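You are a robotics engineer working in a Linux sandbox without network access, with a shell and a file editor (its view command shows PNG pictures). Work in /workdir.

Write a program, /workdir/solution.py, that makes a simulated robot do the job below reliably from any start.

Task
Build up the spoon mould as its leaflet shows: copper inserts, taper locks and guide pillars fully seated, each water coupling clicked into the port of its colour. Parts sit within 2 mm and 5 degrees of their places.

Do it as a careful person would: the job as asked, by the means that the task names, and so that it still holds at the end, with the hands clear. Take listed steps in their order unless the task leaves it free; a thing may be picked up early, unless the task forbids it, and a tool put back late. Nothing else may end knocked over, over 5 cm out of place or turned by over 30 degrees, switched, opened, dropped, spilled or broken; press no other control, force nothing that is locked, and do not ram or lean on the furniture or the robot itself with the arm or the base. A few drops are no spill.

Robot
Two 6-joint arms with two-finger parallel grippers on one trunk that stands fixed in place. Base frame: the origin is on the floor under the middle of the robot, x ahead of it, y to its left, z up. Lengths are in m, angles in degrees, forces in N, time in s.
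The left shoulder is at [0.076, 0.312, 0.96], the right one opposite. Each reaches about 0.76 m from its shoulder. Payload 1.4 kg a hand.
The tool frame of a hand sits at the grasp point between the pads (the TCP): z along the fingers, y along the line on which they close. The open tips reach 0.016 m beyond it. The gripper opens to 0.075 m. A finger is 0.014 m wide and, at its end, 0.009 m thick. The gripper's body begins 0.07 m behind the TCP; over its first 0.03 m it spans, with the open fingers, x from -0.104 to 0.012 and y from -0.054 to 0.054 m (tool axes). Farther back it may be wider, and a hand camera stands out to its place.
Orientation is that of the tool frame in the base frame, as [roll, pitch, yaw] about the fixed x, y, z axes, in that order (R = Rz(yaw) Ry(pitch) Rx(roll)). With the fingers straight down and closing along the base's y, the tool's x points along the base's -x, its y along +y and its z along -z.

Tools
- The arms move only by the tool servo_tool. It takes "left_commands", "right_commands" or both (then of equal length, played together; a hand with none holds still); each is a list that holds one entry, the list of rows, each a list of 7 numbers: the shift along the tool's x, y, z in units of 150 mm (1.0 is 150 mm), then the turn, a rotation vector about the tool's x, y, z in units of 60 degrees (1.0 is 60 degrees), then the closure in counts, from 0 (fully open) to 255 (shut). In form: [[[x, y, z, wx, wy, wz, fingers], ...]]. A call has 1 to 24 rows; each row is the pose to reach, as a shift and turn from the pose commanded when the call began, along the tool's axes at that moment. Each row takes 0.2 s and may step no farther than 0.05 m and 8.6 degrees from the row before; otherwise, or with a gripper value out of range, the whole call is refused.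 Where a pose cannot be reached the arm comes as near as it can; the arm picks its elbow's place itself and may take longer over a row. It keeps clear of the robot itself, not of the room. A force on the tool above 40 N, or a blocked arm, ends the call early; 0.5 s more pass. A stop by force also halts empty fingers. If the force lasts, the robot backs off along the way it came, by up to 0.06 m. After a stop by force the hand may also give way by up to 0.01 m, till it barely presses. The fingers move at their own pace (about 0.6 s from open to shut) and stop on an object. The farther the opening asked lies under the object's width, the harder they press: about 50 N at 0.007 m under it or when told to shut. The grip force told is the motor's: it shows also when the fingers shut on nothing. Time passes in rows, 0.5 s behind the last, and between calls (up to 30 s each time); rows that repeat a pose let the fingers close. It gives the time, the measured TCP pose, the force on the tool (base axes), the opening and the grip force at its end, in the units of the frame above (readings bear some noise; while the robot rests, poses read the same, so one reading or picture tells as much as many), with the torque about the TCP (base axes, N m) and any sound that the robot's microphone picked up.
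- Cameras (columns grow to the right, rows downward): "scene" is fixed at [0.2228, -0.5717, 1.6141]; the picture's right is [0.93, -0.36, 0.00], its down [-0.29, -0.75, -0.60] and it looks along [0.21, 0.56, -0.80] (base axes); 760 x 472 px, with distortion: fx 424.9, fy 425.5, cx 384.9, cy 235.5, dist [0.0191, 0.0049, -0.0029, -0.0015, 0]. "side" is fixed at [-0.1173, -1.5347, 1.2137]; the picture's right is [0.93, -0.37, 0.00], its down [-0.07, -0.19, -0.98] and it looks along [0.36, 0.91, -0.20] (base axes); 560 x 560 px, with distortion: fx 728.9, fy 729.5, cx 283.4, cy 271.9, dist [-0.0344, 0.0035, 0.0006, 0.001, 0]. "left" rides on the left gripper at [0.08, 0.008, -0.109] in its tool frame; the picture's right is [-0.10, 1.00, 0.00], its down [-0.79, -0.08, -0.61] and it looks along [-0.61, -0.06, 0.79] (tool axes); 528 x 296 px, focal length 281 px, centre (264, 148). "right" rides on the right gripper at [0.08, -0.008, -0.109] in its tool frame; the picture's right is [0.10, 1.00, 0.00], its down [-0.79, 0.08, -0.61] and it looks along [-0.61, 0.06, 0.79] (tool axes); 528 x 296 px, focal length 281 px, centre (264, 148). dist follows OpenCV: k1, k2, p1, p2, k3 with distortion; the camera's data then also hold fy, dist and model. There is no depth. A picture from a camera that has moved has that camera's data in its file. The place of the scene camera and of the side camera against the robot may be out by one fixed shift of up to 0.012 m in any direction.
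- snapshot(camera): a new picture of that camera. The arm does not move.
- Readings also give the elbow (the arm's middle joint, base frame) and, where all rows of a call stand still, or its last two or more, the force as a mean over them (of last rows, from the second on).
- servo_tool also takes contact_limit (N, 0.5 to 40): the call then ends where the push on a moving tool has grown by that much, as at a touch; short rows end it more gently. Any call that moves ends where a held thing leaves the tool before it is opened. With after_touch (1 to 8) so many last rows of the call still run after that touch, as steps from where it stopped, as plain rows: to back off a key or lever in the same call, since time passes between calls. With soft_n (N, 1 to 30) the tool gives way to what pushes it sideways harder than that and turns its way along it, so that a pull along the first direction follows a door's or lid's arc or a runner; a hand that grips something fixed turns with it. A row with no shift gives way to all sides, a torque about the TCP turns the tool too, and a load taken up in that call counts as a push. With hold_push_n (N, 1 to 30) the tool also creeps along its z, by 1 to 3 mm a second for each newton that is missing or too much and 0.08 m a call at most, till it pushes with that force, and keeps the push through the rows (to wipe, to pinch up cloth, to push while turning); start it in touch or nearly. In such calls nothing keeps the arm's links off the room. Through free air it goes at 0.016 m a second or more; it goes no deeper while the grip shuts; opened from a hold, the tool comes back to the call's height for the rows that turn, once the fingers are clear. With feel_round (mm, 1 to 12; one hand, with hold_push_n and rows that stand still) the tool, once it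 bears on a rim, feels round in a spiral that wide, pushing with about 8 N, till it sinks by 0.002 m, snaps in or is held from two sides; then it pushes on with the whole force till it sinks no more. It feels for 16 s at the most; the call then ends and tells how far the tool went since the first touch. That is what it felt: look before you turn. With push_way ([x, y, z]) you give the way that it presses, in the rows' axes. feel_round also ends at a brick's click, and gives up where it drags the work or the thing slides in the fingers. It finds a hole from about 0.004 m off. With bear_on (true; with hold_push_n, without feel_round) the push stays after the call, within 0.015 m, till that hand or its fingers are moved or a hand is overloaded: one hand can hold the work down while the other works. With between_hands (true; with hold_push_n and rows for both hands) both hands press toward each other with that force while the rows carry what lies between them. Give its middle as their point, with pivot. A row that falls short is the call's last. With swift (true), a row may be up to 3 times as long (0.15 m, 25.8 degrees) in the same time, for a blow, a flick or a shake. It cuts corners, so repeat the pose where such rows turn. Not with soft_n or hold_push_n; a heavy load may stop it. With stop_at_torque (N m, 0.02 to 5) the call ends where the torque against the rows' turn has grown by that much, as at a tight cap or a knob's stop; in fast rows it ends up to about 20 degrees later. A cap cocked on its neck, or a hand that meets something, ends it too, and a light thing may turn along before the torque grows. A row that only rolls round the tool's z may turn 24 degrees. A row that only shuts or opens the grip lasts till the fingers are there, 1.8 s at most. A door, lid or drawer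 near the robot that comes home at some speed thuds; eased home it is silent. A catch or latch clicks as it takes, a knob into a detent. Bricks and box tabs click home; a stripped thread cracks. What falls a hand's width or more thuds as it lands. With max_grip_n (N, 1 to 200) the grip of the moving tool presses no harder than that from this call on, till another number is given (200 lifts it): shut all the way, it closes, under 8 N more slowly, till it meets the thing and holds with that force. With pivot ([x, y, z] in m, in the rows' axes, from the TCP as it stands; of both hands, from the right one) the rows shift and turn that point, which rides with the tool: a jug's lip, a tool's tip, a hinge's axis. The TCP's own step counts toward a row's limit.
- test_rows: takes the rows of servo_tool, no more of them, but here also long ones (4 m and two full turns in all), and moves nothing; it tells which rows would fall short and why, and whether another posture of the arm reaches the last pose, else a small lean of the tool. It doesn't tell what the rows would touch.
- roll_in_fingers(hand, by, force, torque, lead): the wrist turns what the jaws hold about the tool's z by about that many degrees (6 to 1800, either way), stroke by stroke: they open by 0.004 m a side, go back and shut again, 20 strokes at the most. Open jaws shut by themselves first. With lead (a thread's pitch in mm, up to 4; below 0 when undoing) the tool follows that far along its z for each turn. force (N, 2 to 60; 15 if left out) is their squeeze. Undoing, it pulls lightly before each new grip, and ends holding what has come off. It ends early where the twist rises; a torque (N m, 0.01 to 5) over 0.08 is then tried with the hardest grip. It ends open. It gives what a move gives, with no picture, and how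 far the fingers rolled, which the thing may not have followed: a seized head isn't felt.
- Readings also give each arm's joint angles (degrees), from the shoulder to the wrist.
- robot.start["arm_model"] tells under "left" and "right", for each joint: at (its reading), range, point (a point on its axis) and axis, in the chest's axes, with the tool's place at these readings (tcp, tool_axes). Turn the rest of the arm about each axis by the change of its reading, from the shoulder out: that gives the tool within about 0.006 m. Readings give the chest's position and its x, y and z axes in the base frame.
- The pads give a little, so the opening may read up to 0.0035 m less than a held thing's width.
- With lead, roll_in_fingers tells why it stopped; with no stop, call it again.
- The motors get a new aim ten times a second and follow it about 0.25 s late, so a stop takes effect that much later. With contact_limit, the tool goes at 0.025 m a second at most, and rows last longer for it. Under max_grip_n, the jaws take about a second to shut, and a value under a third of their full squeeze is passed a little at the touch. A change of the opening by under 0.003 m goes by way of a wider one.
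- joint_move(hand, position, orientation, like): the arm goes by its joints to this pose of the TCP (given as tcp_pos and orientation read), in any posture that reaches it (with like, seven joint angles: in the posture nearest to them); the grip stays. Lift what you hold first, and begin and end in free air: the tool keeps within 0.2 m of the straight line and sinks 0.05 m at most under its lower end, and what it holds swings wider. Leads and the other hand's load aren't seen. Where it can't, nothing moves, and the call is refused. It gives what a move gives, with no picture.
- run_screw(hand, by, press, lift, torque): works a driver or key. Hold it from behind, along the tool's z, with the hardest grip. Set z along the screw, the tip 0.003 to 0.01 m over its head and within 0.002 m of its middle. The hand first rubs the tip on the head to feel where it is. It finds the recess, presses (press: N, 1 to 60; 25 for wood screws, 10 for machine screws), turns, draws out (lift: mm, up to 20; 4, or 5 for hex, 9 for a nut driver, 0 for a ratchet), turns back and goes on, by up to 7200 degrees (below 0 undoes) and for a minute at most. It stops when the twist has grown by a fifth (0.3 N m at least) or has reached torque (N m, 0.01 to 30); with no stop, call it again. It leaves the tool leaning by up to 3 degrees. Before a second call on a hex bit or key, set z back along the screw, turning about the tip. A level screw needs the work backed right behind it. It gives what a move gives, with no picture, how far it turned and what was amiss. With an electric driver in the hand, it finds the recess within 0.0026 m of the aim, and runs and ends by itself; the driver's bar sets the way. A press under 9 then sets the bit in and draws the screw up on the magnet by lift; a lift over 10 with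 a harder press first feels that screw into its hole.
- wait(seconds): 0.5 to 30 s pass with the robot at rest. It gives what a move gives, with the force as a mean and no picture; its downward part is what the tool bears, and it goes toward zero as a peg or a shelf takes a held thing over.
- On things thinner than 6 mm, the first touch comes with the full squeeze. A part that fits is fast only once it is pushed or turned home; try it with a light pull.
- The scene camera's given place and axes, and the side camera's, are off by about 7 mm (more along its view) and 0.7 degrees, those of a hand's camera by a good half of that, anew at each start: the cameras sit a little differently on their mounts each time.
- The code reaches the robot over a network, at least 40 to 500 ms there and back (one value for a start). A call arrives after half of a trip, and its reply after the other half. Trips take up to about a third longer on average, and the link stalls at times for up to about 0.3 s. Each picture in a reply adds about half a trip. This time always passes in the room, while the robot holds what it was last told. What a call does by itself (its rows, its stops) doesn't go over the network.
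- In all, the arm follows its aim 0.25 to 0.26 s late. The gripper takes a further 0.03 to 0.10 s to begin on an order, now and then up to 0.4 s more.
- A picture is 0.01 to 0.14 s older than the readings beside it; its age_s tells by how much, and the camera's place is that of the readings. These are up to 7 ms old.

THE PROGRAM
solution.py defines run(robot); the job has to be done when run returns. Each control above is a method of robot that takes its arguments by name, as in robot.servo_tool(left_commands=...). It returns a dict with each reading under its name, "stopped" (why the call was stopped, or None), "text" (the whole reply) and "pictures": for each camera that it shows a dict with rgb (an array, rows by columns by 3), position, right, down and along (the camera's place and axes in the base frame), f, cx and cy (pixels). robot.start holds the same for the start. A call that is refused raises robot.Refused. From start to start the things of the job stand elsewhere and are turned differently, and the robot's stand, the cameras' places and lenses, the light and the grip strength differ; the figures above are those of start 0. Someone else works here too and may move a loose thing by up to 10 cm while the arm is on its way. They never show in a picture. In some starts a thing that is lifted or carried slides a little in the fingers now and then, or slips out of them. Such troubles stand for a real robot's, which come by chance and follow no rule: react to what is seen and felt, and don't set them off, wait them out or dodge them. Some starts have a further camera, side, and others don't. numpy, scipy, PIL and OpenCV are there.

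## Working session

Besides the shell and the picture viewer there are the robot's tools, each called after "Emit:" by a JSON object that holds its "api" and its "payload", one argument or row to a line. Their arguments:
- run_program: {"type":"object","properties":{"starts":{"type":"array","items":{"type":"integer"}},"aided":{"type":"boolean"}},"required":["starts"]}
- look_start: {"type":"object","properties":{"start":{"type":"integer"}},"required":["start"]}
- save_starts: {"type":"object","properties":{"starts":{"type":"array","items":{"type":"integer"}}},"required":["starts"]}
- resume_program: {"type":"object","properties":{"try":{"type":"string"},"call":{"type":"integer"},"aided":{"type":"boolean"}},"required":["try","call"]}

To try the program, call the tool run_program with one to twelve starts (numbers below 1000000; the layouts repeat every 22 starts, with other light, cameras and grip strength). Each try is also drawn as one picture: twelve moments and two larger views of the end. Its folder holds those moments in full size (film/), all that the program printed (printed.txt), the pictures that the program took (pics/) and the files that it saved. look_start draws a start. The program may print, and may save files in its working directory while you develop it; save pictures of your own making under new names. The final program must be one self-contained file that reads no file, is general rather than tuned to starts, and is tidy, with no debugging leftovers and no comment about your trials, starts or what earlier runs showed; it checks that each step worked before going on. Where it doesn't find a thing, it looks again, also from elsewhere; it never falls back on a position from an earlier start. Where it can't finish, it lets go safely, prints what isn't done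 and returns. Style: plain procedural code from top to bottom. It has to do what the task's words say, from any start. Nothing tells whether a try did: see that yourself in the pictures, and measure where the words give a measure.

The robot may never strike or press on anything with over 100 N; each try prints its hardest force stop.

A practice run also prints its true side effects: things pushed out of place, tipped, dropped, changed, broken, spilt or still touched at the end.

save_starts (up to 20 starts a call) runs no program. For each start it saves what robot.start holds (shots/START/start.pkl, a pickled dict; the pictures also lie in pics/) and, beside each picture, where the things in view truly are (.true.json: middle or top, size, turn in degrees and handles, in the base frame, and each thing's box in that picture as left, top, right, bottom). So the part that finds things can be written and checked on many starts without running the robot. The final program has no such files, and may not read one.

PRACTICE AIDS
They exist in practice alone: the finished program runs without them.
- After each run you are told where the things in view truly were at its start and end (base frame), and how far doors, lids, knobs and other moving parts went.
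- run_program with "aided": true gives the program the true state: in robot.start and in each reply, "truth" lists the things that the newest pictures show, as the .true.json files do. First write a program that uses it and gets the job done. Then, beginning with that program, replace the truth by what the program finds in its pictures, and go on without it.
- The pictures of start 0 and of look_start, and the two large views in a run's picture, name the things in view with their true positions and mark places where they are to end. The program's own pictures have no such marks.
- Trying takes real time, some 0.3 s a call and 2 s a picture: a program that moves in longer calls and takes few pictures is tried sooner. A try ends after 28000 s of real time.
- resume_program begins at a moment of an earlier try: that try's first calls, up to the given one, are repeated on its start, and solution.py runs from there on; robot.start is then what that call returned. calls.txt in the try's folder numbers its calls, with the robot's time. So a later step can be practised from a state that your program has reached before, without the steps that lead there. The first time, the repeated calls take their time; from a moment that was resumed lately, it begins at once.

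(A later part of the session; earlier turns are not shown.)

```bash
cd /workdir && cat src/1_core.py src/2_move.py
```

```text
"""Build up the spoon mould: inserts, taper locks, water couplings, guide pillars.

All planning is done in the mould's own frame: origin in the middle of the plate's top face,
x towards the leaflet, y towards the water ports, z up. Lengths are in metres unless a name
or comment says mm; joint angles are in degrees.
"""
import math
from types import SimpleNamespace as Record

import cv2
import numpy as np
from scipy.ndimage import map_coordinates
from scipy.optimize import least_squares
from scipy.spatial.transform import Rotation

MM = 0.001
PLATE_HEIGHT = 0.78
TABLE = -0.040
UP = np.array([0.0, 0.0, 1.0])

# What is known during one run: the robot, its arms, the parts and the places.
S = Record()


# ---------------------------------------------------------------- geometry

def turn(vector):
    return cv2.Rodrigues(np.asarray(vector, float))[0]


def turn_vector(R):
    return Rotation.from_matrix(R[:3, :3]).as_rotvec()


def rot_x(degrees):
    return turn([math.radians(degrees), 0, 0])


def rot_y(degrees):
    return turn([0, math.radians(degrees), 0])


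def rot_z(degrees):
    return turn([0, 0, math.radians(degrees)])


def frame(R=None, p=(0, 0, 0)):
    M = np.eye(4)
    if R is not None:
        M[:3, :3] = R
    M[:3, 3] = p
    return M


def inverse(M):
    return frame(M[:3, :3].T, -M[:3, :3].T @ M[:3, 3])


def apply(M, points):
    return np.asarray(points) @ M[:3, :3].T + M[:3, 3]


def apply_each(poses, points):
    return points @ poses[:, :3, :3].transpose(0, 2, 1) + poses[:, None, :3, 3]


def shifted(M, by):
    moved = M.copy()
    moved[..., :3, 3] += by
    return moved


def twist(x):
    return frame(turn(x[:3]), x[3:6])


def untwist(M):
    return np.r_[turn_vector(M), M[:3, 3]]


def length(v):
    return np.linalg.norm(v, axis=-1)


def bearing(v):
    return math.degrees(math.atan2(v[1], v[0]))


def lean(M):
    """Angle between a thing's own z axis and the vertical."""
    return math.degrees(math.acos(np.clip(M[2, 2], -1, 1)))


def hand_axes(heading, tilt):
    """Fingers closing level, leaning from straight down towards the heading by tilt."""
    return rot_z(heading) @ rot_y(-tilt) @ np.diag([-1.0, 1.0, -1.0])


# ---------------------------------------------------------------- arm model

UPPER_ARM, FOREARM, FOREARM_BEND = 0.264, math.hypot(0.245, 0.06), math.atan2(0.06, 0.245)
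WRIST_TO_TCP = np.array([0.044, 0.0, 0.1663])
JOINT_LOW = np.array([-140, -80, 22, -83, 10, -113])
JOINT_HIGH = np.array([165, 110, 165, 83, 170, 113])
CAMERA_MOUNT = frame(Rotation.from_matrix([[-0.0977, -0.7871, -0.6091], [0.9952, -0.0773, -0.0598],
                                           [0.0, -0.6120, 0.7909]]).as_matrix(), [0.0803, 0.0077, -0.1089])


def links(side, q):
    """Elbow, wrist and tool pose in the base frame for six joint angles."""
    R = rot_z(-side * q[0])
    shoulder = np.array([0.06, 0.3 * side, 0.96]) + R @ [0.02, 0, 0]
    R = R @ rot_y(q[1])
    elbow = shoulder + R @ [0, 0, UPPER_ARM]
    R = R @ rot_y(q[2] - 90)
    wrist = elbow + R @ [0.245, 0, 0.06]
    R = R @ rot_y(q[3])
    flange = wrist + R @ [0.074, 0, 0]
    R = R @ rot_z(side * (q[4] - 90)) @ rot_x(-side * q[5]) @ rot_y(90)
    return elbow, wrist, frame(R, flange + R @ WRIST_TO_TCP)


def forward(side, q):
    return links(side, q)[2]


def backward(side, M):
    """Joint angles for one or many tool poses in the base frame; NaN where a pose is out of reach."""
    x, y, z = np.moveaxis(M[..., :3, 3] - M[..., :3, :3] @ WRIST_TO_TCP - [0.06, 0.3 * side, 0.96], -1, 0)
    swing = np.arctan2(y, x)
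    c, s, up = np.cos(swing)[..., None], np.sin(swing)[..., None], M[..., 2, :3]
    ahead, aside = c * M[..., 0, :3] + s * M[..., 1, :3], c * M[..., 1, :3] - s * M[..., 0, :3]
    pitch, yaw = np.arctan2(-up[..., 2], ahead[..., 2]), np.arcsin(np.clip(aside[..., 2], -1, 1))
    out, rise = np.hypot(x, y) - 0.02 - 0.074 * np.cos(pitch), z + 0.074 * np.sin(pitch)
    cosine = (out ** 2 + rise ** 2 - UPPER_ARM ** 2 - FOREARM ** 2) / (2 * UPPER_ARM * FOREARM)
    bend = np.arccos(np.where(np.abs(cosine) <= 1, cosine, np.nan))
    q2 = np.arctan2(out, rise) - np.arctan2(FOREARM * np.sin(bend), UPPER_ARM + FOREARM * cosine)
    q3 = bend + FOREARM_BEND
    along = np.cos(pitch) * ahead[..., 0] - np.sin(pitch) * up[..., 0]
    across = np.sin(pitch) * ahead[..., 0] + np.cos(pitch) * up[..., 0]
    roll = np.arctan2(np.cos(yaw) * aside[..., 0] - np.sin(yaw) * along, -across)
    return np.degrees(np.stack([-side * swing, q2, q3, pitch - q2 - q3 + math.pi / 2, math.pi / 2 + side * yaw, -side * roll], -1))


def droop(q):
    """How far the joints give under the arm's own weight without the readings showing it."""
    upper, fore, hand = np.moveaxis(np.sin(np.radians(np.cumsum(q[..., 1:4], -1))), -1, 0)
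    none = np.zeros_like(upper)
    return np.stack([none, 0.56 * upper - 0.55 * fore + 0.12 * hand, 0.88 * fore + 0.1 * hand, 0.31 * hand, none, none], -1)


def shortfall(arm, q, undo=False):
    """Change of the joints by which an arm falls short of its readings as its elbow straightens, or the reverse.

    The readings are off by a shift that goes with the wrist's offsets, and a straight elbow cannot make that up.
    """
    swing, bend = np.radians(q[..., 0]), np.radians(q[..., 2]) - FOREARM_BEND
    shift = (0.0039 * arm.offset[3] + 0.0033) * np.cos(swing) + 0.0015 * arm.offset[4] * np.sin(swing)
    shift, slack = shift * np.sin(np.radians(q[..., 1]) + bend / 2) / (UPPER_ARM + FOREARM), 1 - np.cos(bend / 2)
    if undo:
        slack = (slack + np.sqrt(np.where(slack > np.abs(shift), slack ** 2 - shift ** 2, np.nan))) / 2
    else:
        slack = slack + np.minimum(shift ** 2 / (4 * slack + 1e-9), np.abs(shift))
    return np.degrees(2 * np.arccos(1 - slack) - bend)[..., None] * [0, -0.49, 1, -0.51, 0, 0]


def unfixed_pose(arm, q):
    q = q + arm.offset + droop(q + arm.offset)
    return arm.base @ forward(arm.side, q + shortfall(arm, q)) @ arm.wrist


def tool_pose(arm, q=None):
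    """Where the tool truly is, in the mould's frame, at the given or the last read joint angles."""
    return arm.fix @ unfixed_pose(arm, arm.q if q is None else q)


def true_joints(arm, M):
    """Joint readings that put the tool truly at one or many poses, and how far they are from their limits."""
    q = backward(arm.side, inverse(arm.fix @ arm.base) @ M @ inverse(arm.wrist))
    q = q + shortfall(arm, q, True)
    q = q - droop(q) - arm.offset
    return q, np.nan_to_num(np.minimum(q - JOINT_LOW, JOINT_HIGH - q), nan=-1.0)


def joints_for(arm, M):
    """Joint readings that put the tool truly at M, or None."""
    q, spare = true_joints(arm, M)
    return q if spare.min() > 0 else None


def point_rates(arm, q, point):
    """How a point of the tool moves per degree of each joint (3 by 6)."""
    here = apply(tool_pose(arm, q), point)
    return np.array([apply(tool_pose(arm, q + 0.01 * step), point) - here for step in np.eye(6)]).T / 0.01


def shoulder_of(arm):
    return apply(arm.base, [0.06, 0.3 * arm.side, 0.96])


def other_arm(arm):
    return S.arms[arm is S.arms[0]]


def new_arm(name, side):
    mirror = np.diag([1.0, side, 1.0, 1.0])
    mount = mirror @ CAMERA_MOUNT @ np.diag([side, 1.0, 1.0, 1.0])
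    return Record(name=name, side=side, mount=mount, base=None, offset=np.zeros(6), wrist=np.eye(4), fix=np.eye(4),
                  calibration=np.zeros(18), sights=[], reading=np.zeros(6), slack=np.zeros(6), q=None, aim=None,
                  closure=0, width=0.075, table=None, held=None,
                  drag={1: np.array([0.35, 1.6, 1.1, 1.0, 1.1, 1.0]), -1: np.array([0.35, 1.9, 1.1, 1.0, 1.1, 1.0])})


# ---------------------------------------------------------------- moving an arm

# The joints are springs with dry friction: an aim has to lie beyond the wanted angle by the
# joint's drag, and by the give under whatever load the hand bears.
STIFFNESS = np.array([80.0, 80.0, 80.0, 10.0, 10.0, 10.0])
PLAY = np.array([0.13, 0.11, 0.10, 0.08, 0.12, 0.0])
# How far the hand yields to each newton without the readings showing it.
SAG = 0.0005
# How far each joint draws back before it comes in again from one side.
BACK_OFF = np.array([0.6, 1.2, 0.8, 1.0, 1.0, 1.0])
# With the elbow straighter than this the arm is hard to steer, and friction reads as a large force.
EASY_ELBOW = 42


def read(reply):
    for arm in S.arms:
        R = Rotation.from_euler('xyz', reply[arm.name + '_orientation'], degrees=True).as_matrix()
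        q = backward(arm.side, frame(R, reply[arm.name + '_tcp_pos']))
        q = q if q[2] > 35 else np.delete(reply[arm.name + '_joint angles'], 2)
        arm.slack = np.clip(arm.slack + q - arm.reading, -PLAY, PLAY)
        arm.reading, arm.q, arm.width = q, q - arm.slack, reply[arm.name + '_gripper_width']
    return reply


def check_move(arm, reply, aim):
    """Take in the reply to a move. Raises if it was cut short, which leaves the arm's aim unknown."""
    read(reply)
    S.heard += ' '.join(line for line in reply['text'].splitlines() if line.startswith('heard'))
    S.log.append(('drive', arm.name, aim, arm.reading, reply[arm.name + '_ft_force'], reply['time_s'], reply['stopped'])); said(reply) #DEV
    arm.aim = None if reply['stopped'] or 'out of reach' in reply['text'] else aim
    if arm.aim is None:
        raise RuntimeError(f'the {arm.name} arm was stopped: ' + (reply['stopped'] or 'out of reach'))
    if arm.held is not None and not holding(arm):
        raise RuntimeError(f'the part has left the {arm.name} hand')


def joint_move(arm, q):
    """Go to joint angles by the robot's own joint move, which also puts the aim at a known place."""
    M = forward(arm.side, q)
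    angles = Rotation.from_matrix(M[:3, :3]).as_euler('xyz', degrees=True)
    reply = S.robot.joint_move(hand=arm.name, position=M[:3, 3].tolist(), orientation=angles.tolist(),
                               like=np.insert(q, 2, 0).tolist())
    check_move(arm, reply, q)


def drive(arm, aims):
    """Play a list of joint aims, a row each or more where the step is long."""
    steps, last = [], arm.aim
    for aim in aims:
        for count in range(1, 200):
            part = [last + (aim - last) * i / count for i in range(count + 1)]
            poses = [forward(arm.side, q) for q in part]
            moves = np.array([untwist(inverse(a) @ b) for a, b in zip(poses, poses[1:])])
            if length(moves[:, 3:]).max() < 0.048 and length(moves[:, :3]).max() < math.radians(8.3):
                break
        steps += part[1:]
        last = aim
    for first in range(0, len(steps), 24):
        batch = steps[first:first + 24]
        back = inverse(forward(arm.side, arm.aim))
        moves = [untwist(back @ forward(arm.side, q)) for q in batch]
        rows = [(m[3:] / 0.15).tolist() + (m[:3] / math.radians(60)).tolist() + [arm.closure] for m in moves]
        check_move(arm, S.robot.servo_tool(**{arm.name + '_commands': [rows]}), batch[-1])


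def holding(arm):
    return arm.held is not None and arm.width > 0.55 * arm.held.width


def give(arm, q, push=0.0, point=(0, 0, 0)):
    """Extra joint aim that carries the held part and pushes a point of the tool down by push newtons."""
    torque = -push * point_rates(arm, q, point)[2] if push else np.zeros(6)
    if arm.held is not None:
        torque = torque + arm.held.shape.weight * point_rates(arm, q, arm.held.in_hand[:3, 3])[2]
    return np.degrees(np.degrees(torque) / STIFFNESS)


def most_push(arm, q, point):
    """The hardest push down that keeps the aim so near to the tool that the robot does not take it for blocked."""
    return 10 * 0.12 / length(point_rates(arm, q, (0, 0, 0)) @ (give(arm, q, 10, point) - give(arm, q)))


def drag(arm, way):
    return (arm.drag[1] * (1 + way) - arm.drag[-1] * (1 - way)) / 2


def follow(arm, path, learning=0.3):
    """Move through joint angles, leading each joint by its drag, and learn the drag from where it ends."""
    aims, last, way, run = [], arm.q, np.zeros(6), np.zeros(6)
    for q in path:
        step = q - last
        moves = np.abs(step) > 0.12
        run = np.where(moves & (np.sign(step) != way), 0, run) + np.abs(step) * moves
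        way = np.where(moves, np.sign(step), way)
        last = np.where(moves, q, last)
        aims.append(last + drag(arm, way) + give(arm, q))
    drive(arm, aims + aims[-1:])
    arm.slack = np.where(run > 0.5, way * PLAY, arm.slack)
    arm.q = arm.reading - arm.slack
    short = (last - arm.q) * way
    S.log.append(('follow', arm.name, last, aims[-1], arm.q, way, run, arm.held and arm.held.shape.weight)) #DEV
    for sign in (1, -1):
        learn = (way == sign) & (run > 1.0) & (np.abs(short) < 1.5)
        arm.drag[sign] = np.clip(arm.drag[sign] + learning * short * learn, 0.1, 3.0)


def rest(arm):
    """Take the lead off the joints, which else creep on whenever the fingers shake them."""
    follow(arm, [arm.q])


def joint_line(start, end, step=7.0):
    count = max(1, math.ceil(np.abs(end - start).max() / step))
    return [start + (end - start) * i / count for i in range(1, count + 1)]


def reach_near(arm, M):
    """Joint angles for a pose, with the hand leaning a little otherwise if that is what it takes; or None."""
    for extra in (0, 1, 2, 4, 7, 10, 14, 19, 25, -5, -10, -20):
        q = joints_for(arm, M @ frame(rot_y(-extra)))
        if q is not None:
            return q
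    return None


def reach(arm, M):
    q = reach_near(arm, M)
    if q is None:
        raise RuntimeError(f'a pose is out of the {arm.name} arm\'s reach')
    return q


def straight(arm, start, end, step=0.012):
    """Joint angles along a straight way between two tool poses."""
    move = untwist(inverse(start) @ end)
    count = max(1, math.ceil(max(length(move[3:]) / step, length(move[:3]) / 0.08)))
    return [reach(arm, start @ twist(move * i / count)) for i in range(1, count + 1)]


def closure_for(width):
    return int(np.clip(round(255 * (1 - width / 0.075)), 0, 255))


def set_grip(arm, width):
    arm.closure = closure_for(width)
    drive(arm, [arm.aim])


def creep_down(arm, point, height):
    """Let the shoulder lower a point of the tool to a height that it has stopped just short of."""
    for _ in range(3):
        high = apply(tool_pose(arm), point)[2] - height
        if 0.0012 < high < 0.015:
            drive(arm, [arm.aim - [0, min(high, 0.006) / point_rates(arm, arm.q, point)[2, 1], 0, 0, 0, 0]] * 2)


def settle(arm, point, target):
    """Aim a point of the tool with the two light wrist joints, so that the shoulder alone lowers it onto the target.

    Returns the joint angles at the target. Each try backs off and comes in from the same side.
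    """
    bias, tries = np.zeros(6), np.zeros(6)
    side = np.r_[0, 0, 0, np.sign(point_rates(arm, arm.q, point)[2, 3:5]), 0]
    for tolerance in np.r_[np.linspace(0.6, 1.3, 10) * MM, math.inf]:
        q = arm.q.copy()
        for _ in range(2):
            rates = point_rates(arm, q, point)
            q[[1, 3, 4]] += np.linalg.solve(rates[:, [1, 3, 4]], target - apply(tool_pose(arm, q), point))
        miss = rates * np.where(side != 0, q - arm.q, 0)
        S.log.append(('settle', arm.name, length(miss.sum(1)) / MM)); S.settles.append(round(float(length(miss.sum(1)) / MM), 1)) #DEV
        if length(miss.sum(1)) < tolerance:
            return q
        moves = length(miss.T) > tolerance / 2
        above = np.where(moves, q, arm.q)
        follow(arm, [above + moves * (bias + share * side) for share in (1.0, 1.3, 0.6, 0)], learning=0)
        tries += moves
        bias += moves * (above - arm.q) / (tries + 0.3)
```

```bash
cd /workdir && cat src/3_see.py src/4_mould.py src/5_parts.py
```

```text
# ---------------------------------------------------------------- pictures and edge fitting

# Corners of one finger in the tool's frame with the grip shut (mm), and the edges that show against the room.
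FINGER = np.array([[7, 0, 16], [7, 2.6, 16], [-7, 0, 16], [7, 7.3, -10.6], [7, 22.5, -47], [-42, 1.4, -27.3],
                   [7, 24, -72], [7, 2, -72], [-78, 2, -72]], float)
FINGER_EDGES = [(1, 3, 10, -1), (3, 4, 12, -1), (0, 2, 4, 1), (2, 5, 14, 1), (0, 1, 1, -1)]


def make_view(picture):
    rgb = picture['rgb']
    focal = np.array([picture['f'], picture.get('fy', picture['f'])])
    centre = np.array([picture['cx'], picture['cy']]) - 0.5
    if picture.get('dist') is not None:
        K = np.array([[focal[0], 0, centre[0]], [0, focal[1], centre[1]], [0, 0, 1]])
        rgb = cv2.undistort(rgb, K, np.array(picture['dist'], float))
    axes = Rotation.from_matrix(np.array([picture['right'], picture['down'], picture['along']]).T).as_matrix()
    free = np.zeros(rgb.shape[:2], np.uint8)
    free[3:-3, 3:-3] = 1
    image = cv2.GaussianBlur(np.sqrt(rgb.astype(np.float32) * 255), (0, 0), 0.6)
    return Record(rgb=rgb, image=image, ridges=edge_field(image, 0.8, 1.3), free=free, focal=focal, centre=centre,
                  pose=frame(axes, picture['position']))


def edge_field(image, before, after):
    """Edge direction (as a doubled angle) weighted by a saturating edge strength."""
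    smooth = cv2.GaussianBlur(image, (0, 0), before)
    gx, gy = cv2.Sobel(smooth, -1, 1, 0) / 8, cv2.Sobel(smooth, -1, 0, 1) / 8
    a, b = (gx * gx - gy * gy).sum(2), 2 * (gx * gy).sum(2)
    return cv2.GaussianBlur(np.dstack([a, b]) / (np.hypot(a, b) + 25)[..., None], (0, 0), after)


def project(view, points):
    local = apply(inverse(view.pose), points)
    return local[..., :2] / np.maximum(local[..., 2:], 0.005) * view.focal + view.centre


def sample(image, pixels):
    """Values of an image at pixel places of any shape; zero outside."""
    flat = pixels.reshape(-1, 2).astype(np.float32)
    padded = np.pad(flat, ((0, 1024 - len(flat) % 1024), (0, 0))).reshape(-1, 1024, 2)
    values = cv2.remap(image, padded, None, cv2.INTER_LINEAR)
    return values.reshape(-1, *image.shape[2:])[:len(flat)].reshape(*pixels.shape[:-1], *image.shape[2:])


def cover(view, points, margin=4):
    """Take the picture of a convex body out of what a view may use."""
    hull = cv2.convexHull(np.clip(project(view, points), -4000, 4000).round().astype(np.int32))
    cv2.fillConvexPoly(view.free, hull, 0)
    cv2.polylines(view.free, [hull], True, 0, 2 * margin)


def corners(low, high):
    return np.array([[x, y, z] for x in (low[0], high[0]) for y in (low[1], high[1]) for z in (low[2], high[2])], float)


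def cover_fingers(view, margin):
    half = view.width / MM / 2
    bar = corners((-10, half - 36, -100), (9, half + 24, -64)) * [1, view.arm.side, 1]
    finger = FINGER + [0, half, 0]
    for body in (finger[[0, 1, 2, 3, 5]], finger[[0, 3, 4, 5, 6, 7, 8]]):
        for mirror in (1, -1):
            cover(view, apply(view.pose @ inverse(view.arm.mount), body * [1, mirror, 1] * MM), margin)
    for body in (bar, corners((-30, -50, -95), (8, 50, -73))):
        cover(view, apply(view.pose @ inverse(view.arm.mount), body * MM), margin)


def hand_view(arm, margin=4):
    view = make_view(S.robot.snapshot(camera=arm.name)['pictures'][arm.name])
    view.arm, view.q, view.width, view.pose = arm, arm.q, arm.width, tool_pose(arm) @ arm.mount
    if margin:
        cover_fingers(view, margin)
    keep(view) #DEV
    return view


def line(a, b, count, sign=0):
    """Edge points as rows of place (mm), direction and sign: 1 if it is brighter on the right of the way."""
    a, b = np.array(a, float), np.array(b, float)
    along = 0.06 + 0.88 * (np.arange(count) + 0.5) / count
    return np.c_[a + (b - a) * along[:, None], np.tile((b - a) / length(b - a), (count, 1)), np.full(count, sign)]


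def loop(points, z, spacing, sign=0):
    pairs = zip(points, np.roll(points, -1, 0))
    return np.vstack([line([*a, z], [*b, z], max(2, round(math.dist(a, b) / spacing)), sign) for a, b in pairs])


def oblong(low, high, z, spacing, sign=0):
    return loop(np.array([low[:2], (high[0], low[1]), high[:2], (low[0], high[1])]), z, spacing, sign)


def ring(centre, radius, count, sign=0):
    a = np.arange(count) * 2 * math.pi / count
    spokes = np.c_[np.cos(a), np.sin(a), 0 * a]
    return np.c_[centre + radius * spokes, np.cross(UP, spokes), np.full(count, sign)]


def hidden_by(boxes, points, eye):
    """Which points lie behind any of these boxes, seen from the eye."""
    way = eye - points + 1e-9
    hidden = np.zeros(points.shape[:-1], bool)
    for low, high in boxes:
        a, b = (np.array(low) - points) / way, (np.array(high) - points) / way
        hidden |= np.maximum(np.minimum(a, b).max(-1), 0) < np.minimum(np.maximum(a, b).min(-1), 1)
    return hidden


def edge_pixels(view, outline, pose):
    """A thing's edge points in space and in the picture, with their normals there and their signs."""
    edges = outline(apply(inverse(pose), view.pose[:3, 3]) / MM)
    points = apply(pose, edges[:, :3] * MM)
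    pixels = project(view, points)
    way = project(view, points + 1e-4 * edges[:, 3:6] @ pose[:3, :3].T) - pixels
    way /= length(way)[:, None] + 1e-12
    return points, pixels, np.c_[-way[:, 1], way[:, 0]], edges[:, 6]


def match_edges(view, pixels, normals, signs, reach):
    """Distance along each normal to the likeliest edge within reach, and how far to trust it."""
    steps = np.arange(-reach - 1, reach + 1.01, 0.5)
    rays = pixels[:, None] + normals[:, None] * steps[:, None]
    across = (normals[:, ::-1] * [1, -1])[:, None]
    profile = sum(sample(view.image, rays + across * k) for k in (-1, 0, 1)) / 3
    change = profile[:, 2:] - profile[:, :-2]
    size, steps = length(change), steps[2:-2]
    peak = (size[:, 1:-1] >= size[:, 2:]) & (size[:, 1:-1] > size[:, :-2])
    peak &= (change.sum(2)[:, 1:-1] * signs[:, None] >= 0) & (sample(view.free, rays[:, 2:-2]) > 0)
    merit = peak * np.sqrt(size[:, 1:-1]) * np.exp(-0.5 * (steps / reach) ** 2)
    best, each = merit.argmax(1), np.arange(len(pixels))
    before, top, after = size[each, best], size[each, best + 1], size[each, best + 2]
    distance = steps[best] + 0.25 * np.clip((before - after) / np.minimum(before - 2 * top + after, -1e-6), -1, 1)
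    return distance, (merit.max(1) > 0) * np.clip((top - 2) / 6, 0, 1)


def fit(views, outline, pose, axes, spread, reaches=(5, 4, 3, 2, 2)):
    """Move a thing till its edges lie on those in the views.

    It turns about and shifts along `axes`; spread says how far it is expected to (3 angles, 3 lengths).
    """
    prior = np.diag(1 / np.r_[np.radians(spread[:3]), spread[3:]] ** 2)
    start, total = inverse(axes) @ pose, np.zeros(6)
    for reach in reaches:
        rates, gaps, trust, worth = [], [], [], []
        for view in views:
            points, pixels, normals, signs = edge_pixels(view, outline, pose)
            gap, weight = match_edges(view, pixels, normals, signs, reach)
            local = apply(inverse(view.pose), points)
            depth = np.maximum(local[:, 2:], 0.005)
            slope = normals * view.focal / depth
            slope = np.c_[slope, -(slope * local[:, :2] / depth).sum(1)] @ view.pose[:3, :3].T @ axes[:3, :3]
            shown = sample(view.free, pixels) > 0
            rates.append(np.c_[np.cross(apply(inverse(axes), points) - total[3:], slope), slope][shown])
            gaps.append(gap[shown])
            trust.append(weight[shown])
            worth.append(weight[shown] / (1 + shown.sum() / 40))
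        (rates, gaps, trust, worth), step = map(np.concatenate, (rates, gaps, trust, worth)), np.zeros(6)
        for _ in range(6):
            weight = worth / (1 + ((gaps - rates @ step) / (reach / 2.5)) ** 2) ** 2 / 0.6 ** 2
            information = rates.T @ (rates * weight[:, None])
            step = np.linalg.solve(information + prior, rates.T @ (weight * gaps) - prior @ total)
        total = total + step
        pose = axes @ twist(total) @ start
    share = (trust * (np.abs(gaps) < 1.0)).sum() / max(len(gaps), 1)
    return Record(pose=pose, share=share, count=len(gaps), information=information, moved=total)


def edge_scores(view, outline, pose, moves):
    """For each of many rigid moves of a thing: the summed edge support, and the number of points in view."""
    points, _, normals, _ = edge_pixels(view, outline, pose)
    pixels = project(view, apply_each(moves, points))
    doubled = np.c_[normals[:, 0] ** 2 - normals[:, 1] ** 2, 2 * normals[:, 0] * normals[:, 1]]
    shown = sample(view.free, pixels)
    return ((sample(view.ridges, pixels) * doubled).sum(2) * shown).sum(1), shown.sum(1)


def move_grid(axes, *ranges):
    """Rigid moves on a grid of three turns (degrees) about and three shifts along these axes."""
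    grid = np.stack(np.meshgrid(*ranges, indexing='ij'), -1).reshape(-1, 6)
    moves = np.tile(np.eye(4), (len(grid), 1, 1))
    moves[:, :3, :3] = Rotation.from_rotvec(grid[:, :3], degrees=True).as_matrix()
    moves[:, :3, 3] = grid[:, 3:]
    return axes @ moves @ inverse(axes)


def span(limit, step):
    return np.arange(-round(limit / step), round(limit / step) + 1) * step


def search(views, outline, pose, moves, axes, spread, tries=4):
    """Fit from the best supported of the moves; return the fit that explains most edges."""
    score = sum(edge_scores(view, outline, pose, moves)[0] for view in views)
    probe = np.vstack([edge_pixels(views[0], outline, pose)[0][::9], axes[:3, 3] + 0.1 * axes[:3, 2]])
    pixels = project(views[0], apply_each(moves, probe))
    fits = []
    for _ in range(tries):
        best = score.argmax()
        fits.append(fit(views, outline, moves[best] @ pose, moves[best] @ axes, spread, (6, 4, 3, 2, 2)))
        score[np.median(length(pixels - pixels[best]), axis=1) < 4] = -1e9
    return max(fits, key=lambda found: found.share * found.count)


# ---------------------------------------------------------------- the mould and the calibration

# Solid blocks of the mould and the two racks beside it: low and high corner, mm.
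PLATE = ((-90, -122, -40), (90, 122, 0))
RUNNER = ((-48.2, -12.9, 0), (48.2, 12.9, 10.9))
MANIFOLD = ((-44.4, 127.6, -40), (44.4, 168, -5.9))
BED = ((-90, -146, -40), (90, 171, -26.2))
RACKS = [((-100, -248.6, -40), (100, -200, -13.6)), ((-3.2, 214.1, -40), (93.4, 255, -20))]
# The next work place: its rig, its leaflet and its hoses.
NEIGHBOURS = [((15, -800, -40), (130, -338, 35)), ((150, -800, -40), (360, -410, 230)), ((-195, -800, -40), (-40, -415, -24))]
TABLE_LOW, TABLE_HIGH = np.array([-235, -420]), np.array([300, 315])
COUPLINGS = ('red', 'blue')
SEAT_DEPTH = {'insert': 0.013, 'lock': 0.012, 'red': 0.014, 'blue': 0.014, 'pillar': 0.026, 'thick': 0.026}


def new_places():
    """Where the parts go, in the order of the leaflet; mouth is the middle of the opening (mm)."""
    rows = [('insert', (x, y, 0)) for x in (31, -31) for y in (47, -47)]
    rows += [('lock', (72, 0, 0)), ('lock', (-72, 0, 0)), ('red', (24, 147.8, -5.9)), ('blue', (-24, 147.8, -5.9))]
    rows += [('pillar', (66, 102, 0)), ('pillar', (66, -102, 0)), ('pillar', (-66, 102, 0)), ('thick', (-66, -102, 0))]
    return [Record(kind=kind, mouth=np.array(mouth, float), part=None, misses=0) for kind, mouth in rows]


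def mouth_pose(place):
    """A part's pose just as it enters its place."""
    return frame(rot_z(math.copysign(90, place.mouth[1])), place.mouth * MM)


def seat_pose(place):
    return shifted(mouth_pose(place), -UP * SEAT_DEPTH[place.kind])


def rim(edges, chamfer, eye):
    """The dark edge of a chamfered opening: the chamfer's foot where its face shows, else its top."""
    inward = np.cross(UP, edges[:, 3:6])
    shows = ((eye - edges[:, :3]) * (inward + UP)).sum(1) > 0
    edges[:, :3] -= chamfer * np.where(shows[:, None], UP, inward)
    return edges


def mould_outline(eye):
    """The edges of the mould, its racks and the parts that are home, as far as they show from the eye."""
    edges = [oblong(*PLATE, 0, 9), oblong(*RUNNER, RUNNER[1][2], 8), oblong(*MANIFOLD, MANIFOLD[1][2], 8, -1),
             oblong(*BED, BED[1][2], 12)] + [oblong(low, high, high[2], 12, -1) for low, high in RACKS]
    blocks = [RUNNER, MANIFOLD, (PLATE[0], (90, 122, -3))] + RACKS
    for place in S.places:
        x, y, _ = place.mouth
        if place.kind == 'insert':
            sides = oblong((x - 19.2, y - 31.2), (x + 19.2, y + 31.2), 0, 6.5, 1)
            sides = sides[(sides[:, :2] - [x, y]) @ [-1, 1] * np.sign(y) < 40]
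            edges.append(sides if place.part else rim(sides, 1.5, eye))
        elif place.kind in COUPLINGS:
            edges.append(ring(place.mouth, 15.1, 18, 1))
        elif not place.part:
            edges.append(rim(ring(place.mouth, 7.9 if place.kind == 'pillar' else 9.9, 16, 1), 1.3, eye))
        if place.part:
            R, foot = seat_pose(place)[:3, :3], seat_pose(place)[:3, 3] / MM
            own = place.part.shape.outline((eye - foot) @ R)[::2]
            own = own[own[:, 2] > SEAT_DEPTH[place.kind] / MM - 0.1]
            edges.append(np.c_[own[:, :3] @ R.T + foot, own[:, 3:6] @ R.T, own[:, 6]])
            core = [1, 1, 1] if place.kind == 'insert' else [0.7, 0.7, 1]
            blocks += [np.sort(np.multiply(box, core) @ R.T, 0) + foot for box in place.part.shape.boxes]
    edges = np.vstack(edges)
    return edges[~hidden_by([(np.add(low, 0.3), np.add(high, -0.3)) for low, high in blocks], edges[:, :3], eye)]


def find_mould(view):
    """The mould's pose in the base frame from a fixed camera's picture, or None."""
    cell, half = 0.003, 54
    x, y = np.meshgrid(np.arange(0.1, 1.0, cell), np.arange(-0.6, 0.6, cell))
    above = sample(view.image, project(view, np.dstack([x, y, np.full_like(x, PLATE_HEIGHT)])))
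    field = edge_field(above, 0.3, 0.6)
    edges = mould_outline(np.array([0, 0, 1000.0]))
    edges = edges[np.abs(edges[:, 2]) < 3]
    found = []
    for yaw in range(-90, 90, 3):
        cells = np.round(edges[:, :3] @ rot_z(yaw).T * MM / cell).astype(int) + half
        way = edges[:, 3:6] @ rot_z(yaw).T
        pattern = np.zeros((2 * half + 1, 2 * half + 1, 2), np.float32)
        pattern[cells[:, 1], cells[:, 0]] = np.c_[way[:, 1] ** 2 - way[:, 0] ** 2, -2 * way[:, 0] * way[:, 1]]
        _, score, _, (i, j) = cv2.minMaxLoc(cv2.matchTemplate(field, pattern, cv2.TM_CCORR))
        for flip in (0, 180):
            pose = frame(rot_z(yaw + flip), [x[0, i + half], y[j + half, 0], PLATE_HEIGHT])
            found.append((score / len(edges) + 0.3 * np.clip(port_contrast(view, pose), -0.3, 0.3), pose))
    pose = max(found, key=lambda pair: pair[0])[1]
    best = fit([view], mould_outline, pose, pose, [0.7, 0.7, 3, 0.01, 0.01, 0.005], (3, 2, 2, 1.5))
    S.log.append(('mould', best.share, port_contrast(view, best.pose))) #DEV
    return best.pose if best.share > 0.45 and port_contrast(view, best.pose) > 0.1 else None


def port_contrast(view, pose):
    """How much redder the red port's ring is than the blue one's."""
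    colours = [sample(view.image, project(view, apply(pose, ring(place.mouth, 11, 16)[:, :3] * MM))).mean(0)
               for place in S.places if place.kind in COUPLINGS]
    red, blue = [(c[0] - c[2]) / (c.mean() + 1) for c in colours]
    return red - blue


def finger_outline(eye):
    return np.vstack([line((FINGER[a] + [0, 37.5, 0]) * [1, m, 1], (FINGER[b] + [0, 37.5, 0]) * [1, m, 1], count, sign * m)
                      for m in (1, -1) for a, b, count, sign in FINGER_EDGES])


def measure_mount(arm, views):
    """Where the camera sits on the hand, from pictures of the open fingers. False if they are not found."""
    bare = [Record(**{**vars(view), 'pose': arm.mount, 'free': np.ones_like(view.free)}) for view in views]
    axes = frame(arm.mount[:3, :3])
    moves = move_grid(axes, 0, 0, 0, span(0.010, MM), span(0.010, MM), span(0.018, 3 * MM))
    found = search(bare, finger_outline, np.eye(4), moves, axes, [0.3, 0.3, 0.3, 0.005, 0.005, 0.008], 2)
    S.log.append(('mount', arm.name, found.share)) #DEV
    if found.share > 0.6:
        arm.mount = inverse(found.pose) @ arm.mount
    return found.share > 0.6


def sight_mould(view, doubts):
    """Correct a hand view's pose by the mould in it, searching ever wider (degrees). Returns the fit, or None."""
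    for doubt in doubts:
        moves = move_grid(view.pose, span(doubt, 0.5), span(doubt, 0.5), span(0.7 * doubt, 2), 0, 0, 0)
        spread = np.repeat([1, 0.005], 3) * (0.6 if doubt < 4 else 3)
        found = search([view], mould_outline, np.eye(4), moves, view.pose, spread, min(8, len(moves)))
        found = fit([view], mould_outline, found.pose, view.pose, spread) if doubt else found
        S.log.append(('sight', view.arm.name, doubt, found.share, found.count, untwist(inverse(view.pose) @ found.pose @ view.pose))) #DEV
        if found.share > 0.7 and found.count > (35 if doubt < 4 else 100):
            view.pose = inverse(found.pose) @ view.pose
            return found
    return None


def calibrate(arm):
    """Fit where an arm stands, its joint offsets and the set of its hand to its sightings of the mould."""
    usual = np.r_[0, math.radians(-0.93), np.zeros(13), -0.0018, 0, -0.0021]
    spread = np.r_[np.radians([0.5, 0.6, 1.5]), 0.012, 0.012, 0.003, [1.8] * 6, np.radians([0.2] * 3), [0.001] * 3]
    shoulder = frame(p=[0.06, 0.3 * arm.side, 0.96])

    def misfit(scaled):
        x = usual + scaled * spread
        arm.base = twist(np.r_[0, 0, x[2:6]]) @ S.base @ shoulder @ frame(turn([x[0], x[1], 0])) @ inverse(shoulder)
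        arm.offset, arm.wrist = x[6:12], twist(x[12:])
        errors = []
        for sight in arm.sights:
            gap = inverse(sight.pose) @ unfixed_pose(arm, sight.q) @ arm.mount
            error = sight.weight @ np.r_[cv2.Rodrigues(gap[:3, :3])[0].ravel(), gap[:3, 3]]
            errors.append(error / (1 + (error @ error) / 30) ** 0.25)
        return np.concatenate(errors + [scaled])

    arm.calibration = least_squares(misfit, arm.calibration, method='lm', max_nfev=200, xtol=1e-4, ftol=1e-4).x
    misfit(arm.calibration)


# ---------------------------------------------------------------- the parts

def turned_outline(profile, sign):
    """Outline of a turned part with this profile of (height, radius), mm. The outside is to the right of the way."""
    heights, radii = np.array(profile, float).T
    slopes = np.arctan2(np.diff(radii), np.diff(heights) + 1e-9)
    bulges = np.diff(np.r_[math.pi / 2, slopes, -math.pi / 2]) < -0.3
    rims = np.vstack([ring((0, 0, z), r, max(14, round(3 * r))) for z, r in zip(heights[bulges], radii[bulges])])
    depths = np.linspace(-1, 1, 49)[:, None] ** 3 * 40 + np.linspace(-1, 1, 49)[:, None] * 20

    def outline(eye):
        edges, out = [rims], [rims[:, :3] * [1, 1, 0]]
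        for (z0, r0), (z1, r1) in zip(profile, profile[1:]):
            cosine = (r0 + (r1 - r0) / max(z1 - z0, 1e-6) * (eye[2] - z0)) / max(length(eye[:2]), 1e-6)
            if z1 - z0 > 2.9 and abs(cosine) < 1:
                for way in (1, -1):
                    spoke = rot_z(bearing(eye) + way * math.degrees(math.acos(cosine)))[:, 0]
                    edges.append(line(spoke * r0 + UP * z0, spoke * r1 + UP * z1, max(3, round((z1 - z0) / 2.5)), 0))
                    out.append(np.tile(spoke, (len(edges[-1]), 1)))
        edges, out = np.vstack(edges), np.vstack(out)
        sight = (edges[:, :3] - eye) / length(edges[:, :3] - eye)[:, None]
        rays = edges[:, None, :3] + sight[:, None] * depths
        inside = length(rays[..., :2]) < np.interp(rays[..., 2], heights + 1e-6 * np.arange(len(heights)), radii, 0, 0) - 0.3
        edges[:, 3:6] *= np.sign((np.cross(sight, edges[:, 3:6]) * out).sum(1) + 1e-9)[:, None]
        edges[:, 6] = sign
        return edges[~inside.any(1)]

    return outline


def turned_shape(profile, bodies, weight, sign=0):
    """bodies are the plain cylinders that stand for it when keeping clear: bottom, top and radius."""
    points = np.vstack([ring((0, 0, z), r, 10)[:, :3] for a, b, r in bodies for z in np.linspace(a, b, 2 + int(b - a) // 10)])
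    return Record(outline=turned_outline(profile, sign), points=points * MM, weight=weight, height=profile[-1][0] * MM,
                  bodies=bodies, boxes=[((-r, -r, a), (r, r, b)) for a, b, r in bodies])


def pillar_shape(r, weight):
    profile = [(0, r - 1.5), (1.5, r), (26, r), (26, r + 3), (30, r + 3), (30, r), (68, r), (74.5, r - 1.3), (76, r - 2.8)]
    return turned_shape(profile, [(0, 26, r), (26, 30, r + 3), (30, 76, r)], weight)


def coupling_shape():
    profile = [(0, 3.6), (1.5, 4.8), (14, 4.8), (14, 8.8), (15, 9.4), (31, 9.4), (32, 8.7), (32, 4.7), (37, 4.7), (38, 3.9),
               (41, 3.9), (42, 4.4), (45.2, 4.4), (46, 3.8)]
    return turned_shape(profile, [(0, 14, 5), (14, 32, 10), (32, 46, 4.5)], 0.4)


# An insert seen from above, with its bowl towards +x (mm).
INSERT = np.array([(-31, -19), (31, -19), (31, 8.5), (20.5, 19), (-31, 19)], float)
INSERT_HEIGHT = 24
BOWL = np.array([(-27, 4.2), (-11.5, 6.8), (-5, 11), (5, 12.7), (15, 11), (22, 6.5), (25, 0)])
BOWL_EDGES = loop(np.vstack([BOWL, BOWL[-2::-1] * [1, -1]]), INSERT_HEIGHT, 4)


def insert_outline(eye):
    ways = np.roll(INSERT, -1, 0) - INSERT
    facing = ((eye[:2] - INSERT) * ways[:, ::-1] * [1, -1]).sum(1) > 0
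    edges = [BOWL_EDGES] if eye[2] > INSERT_HEIGHT + 0.3 * length(eye) else []
    for i, (a, b) in enumerate(zip(INSERT, np.roll(INSERT, -1, 0))):
        for z, seen in ((INSERT_HEIGHT, eye[2] > INSERT_HEIGHT), (0.8, eye[2] < 0)):
            if seen or facing[i]:
                edges.append(line([*a, z], [*b, z], round(math.dist(a, b) / 3.5)))
        if facing[i] != facing[i - 1]:
            edges.append(line([*a, 0], [*a, INSERT_HEIGHT], 8))
    return np.vstack(edges)


def insert_shape():
    box = ((-31, -19, 0), (31, 19, INSERT_HEIGHT))
    points = np.vstack([loop(INSERT, z, 9)[:, :3] for z in (0, 12, 24)] + [np.c_[INSERT, np.full(5, z)] for z in (0, 24)])
    return Record(outline=insert_outline, points=points * MM, weight=4.0, height=INSERT_HEIGHT * MM, boxes=[box])


SHAPES = {'insert': insert_shape(), 'red': coupling_shape(), 'blue': coupling_shape(),
          'lock': turned_shape([(0, 8.5), (1.3, 9.8), (12, 9.8), (12, 12.9), (22.5, 12.9), (22.5, 10), (33.5, 7.7), (34.5, 7)],
                               [(0, 12, 10), (12, 22, 13.5), (22, 35, 10.5)], 1.0, 1),
          'pillar': pillar_shape(8, 1.2), 'thick': pillar_shape(10, 1.8)}
```

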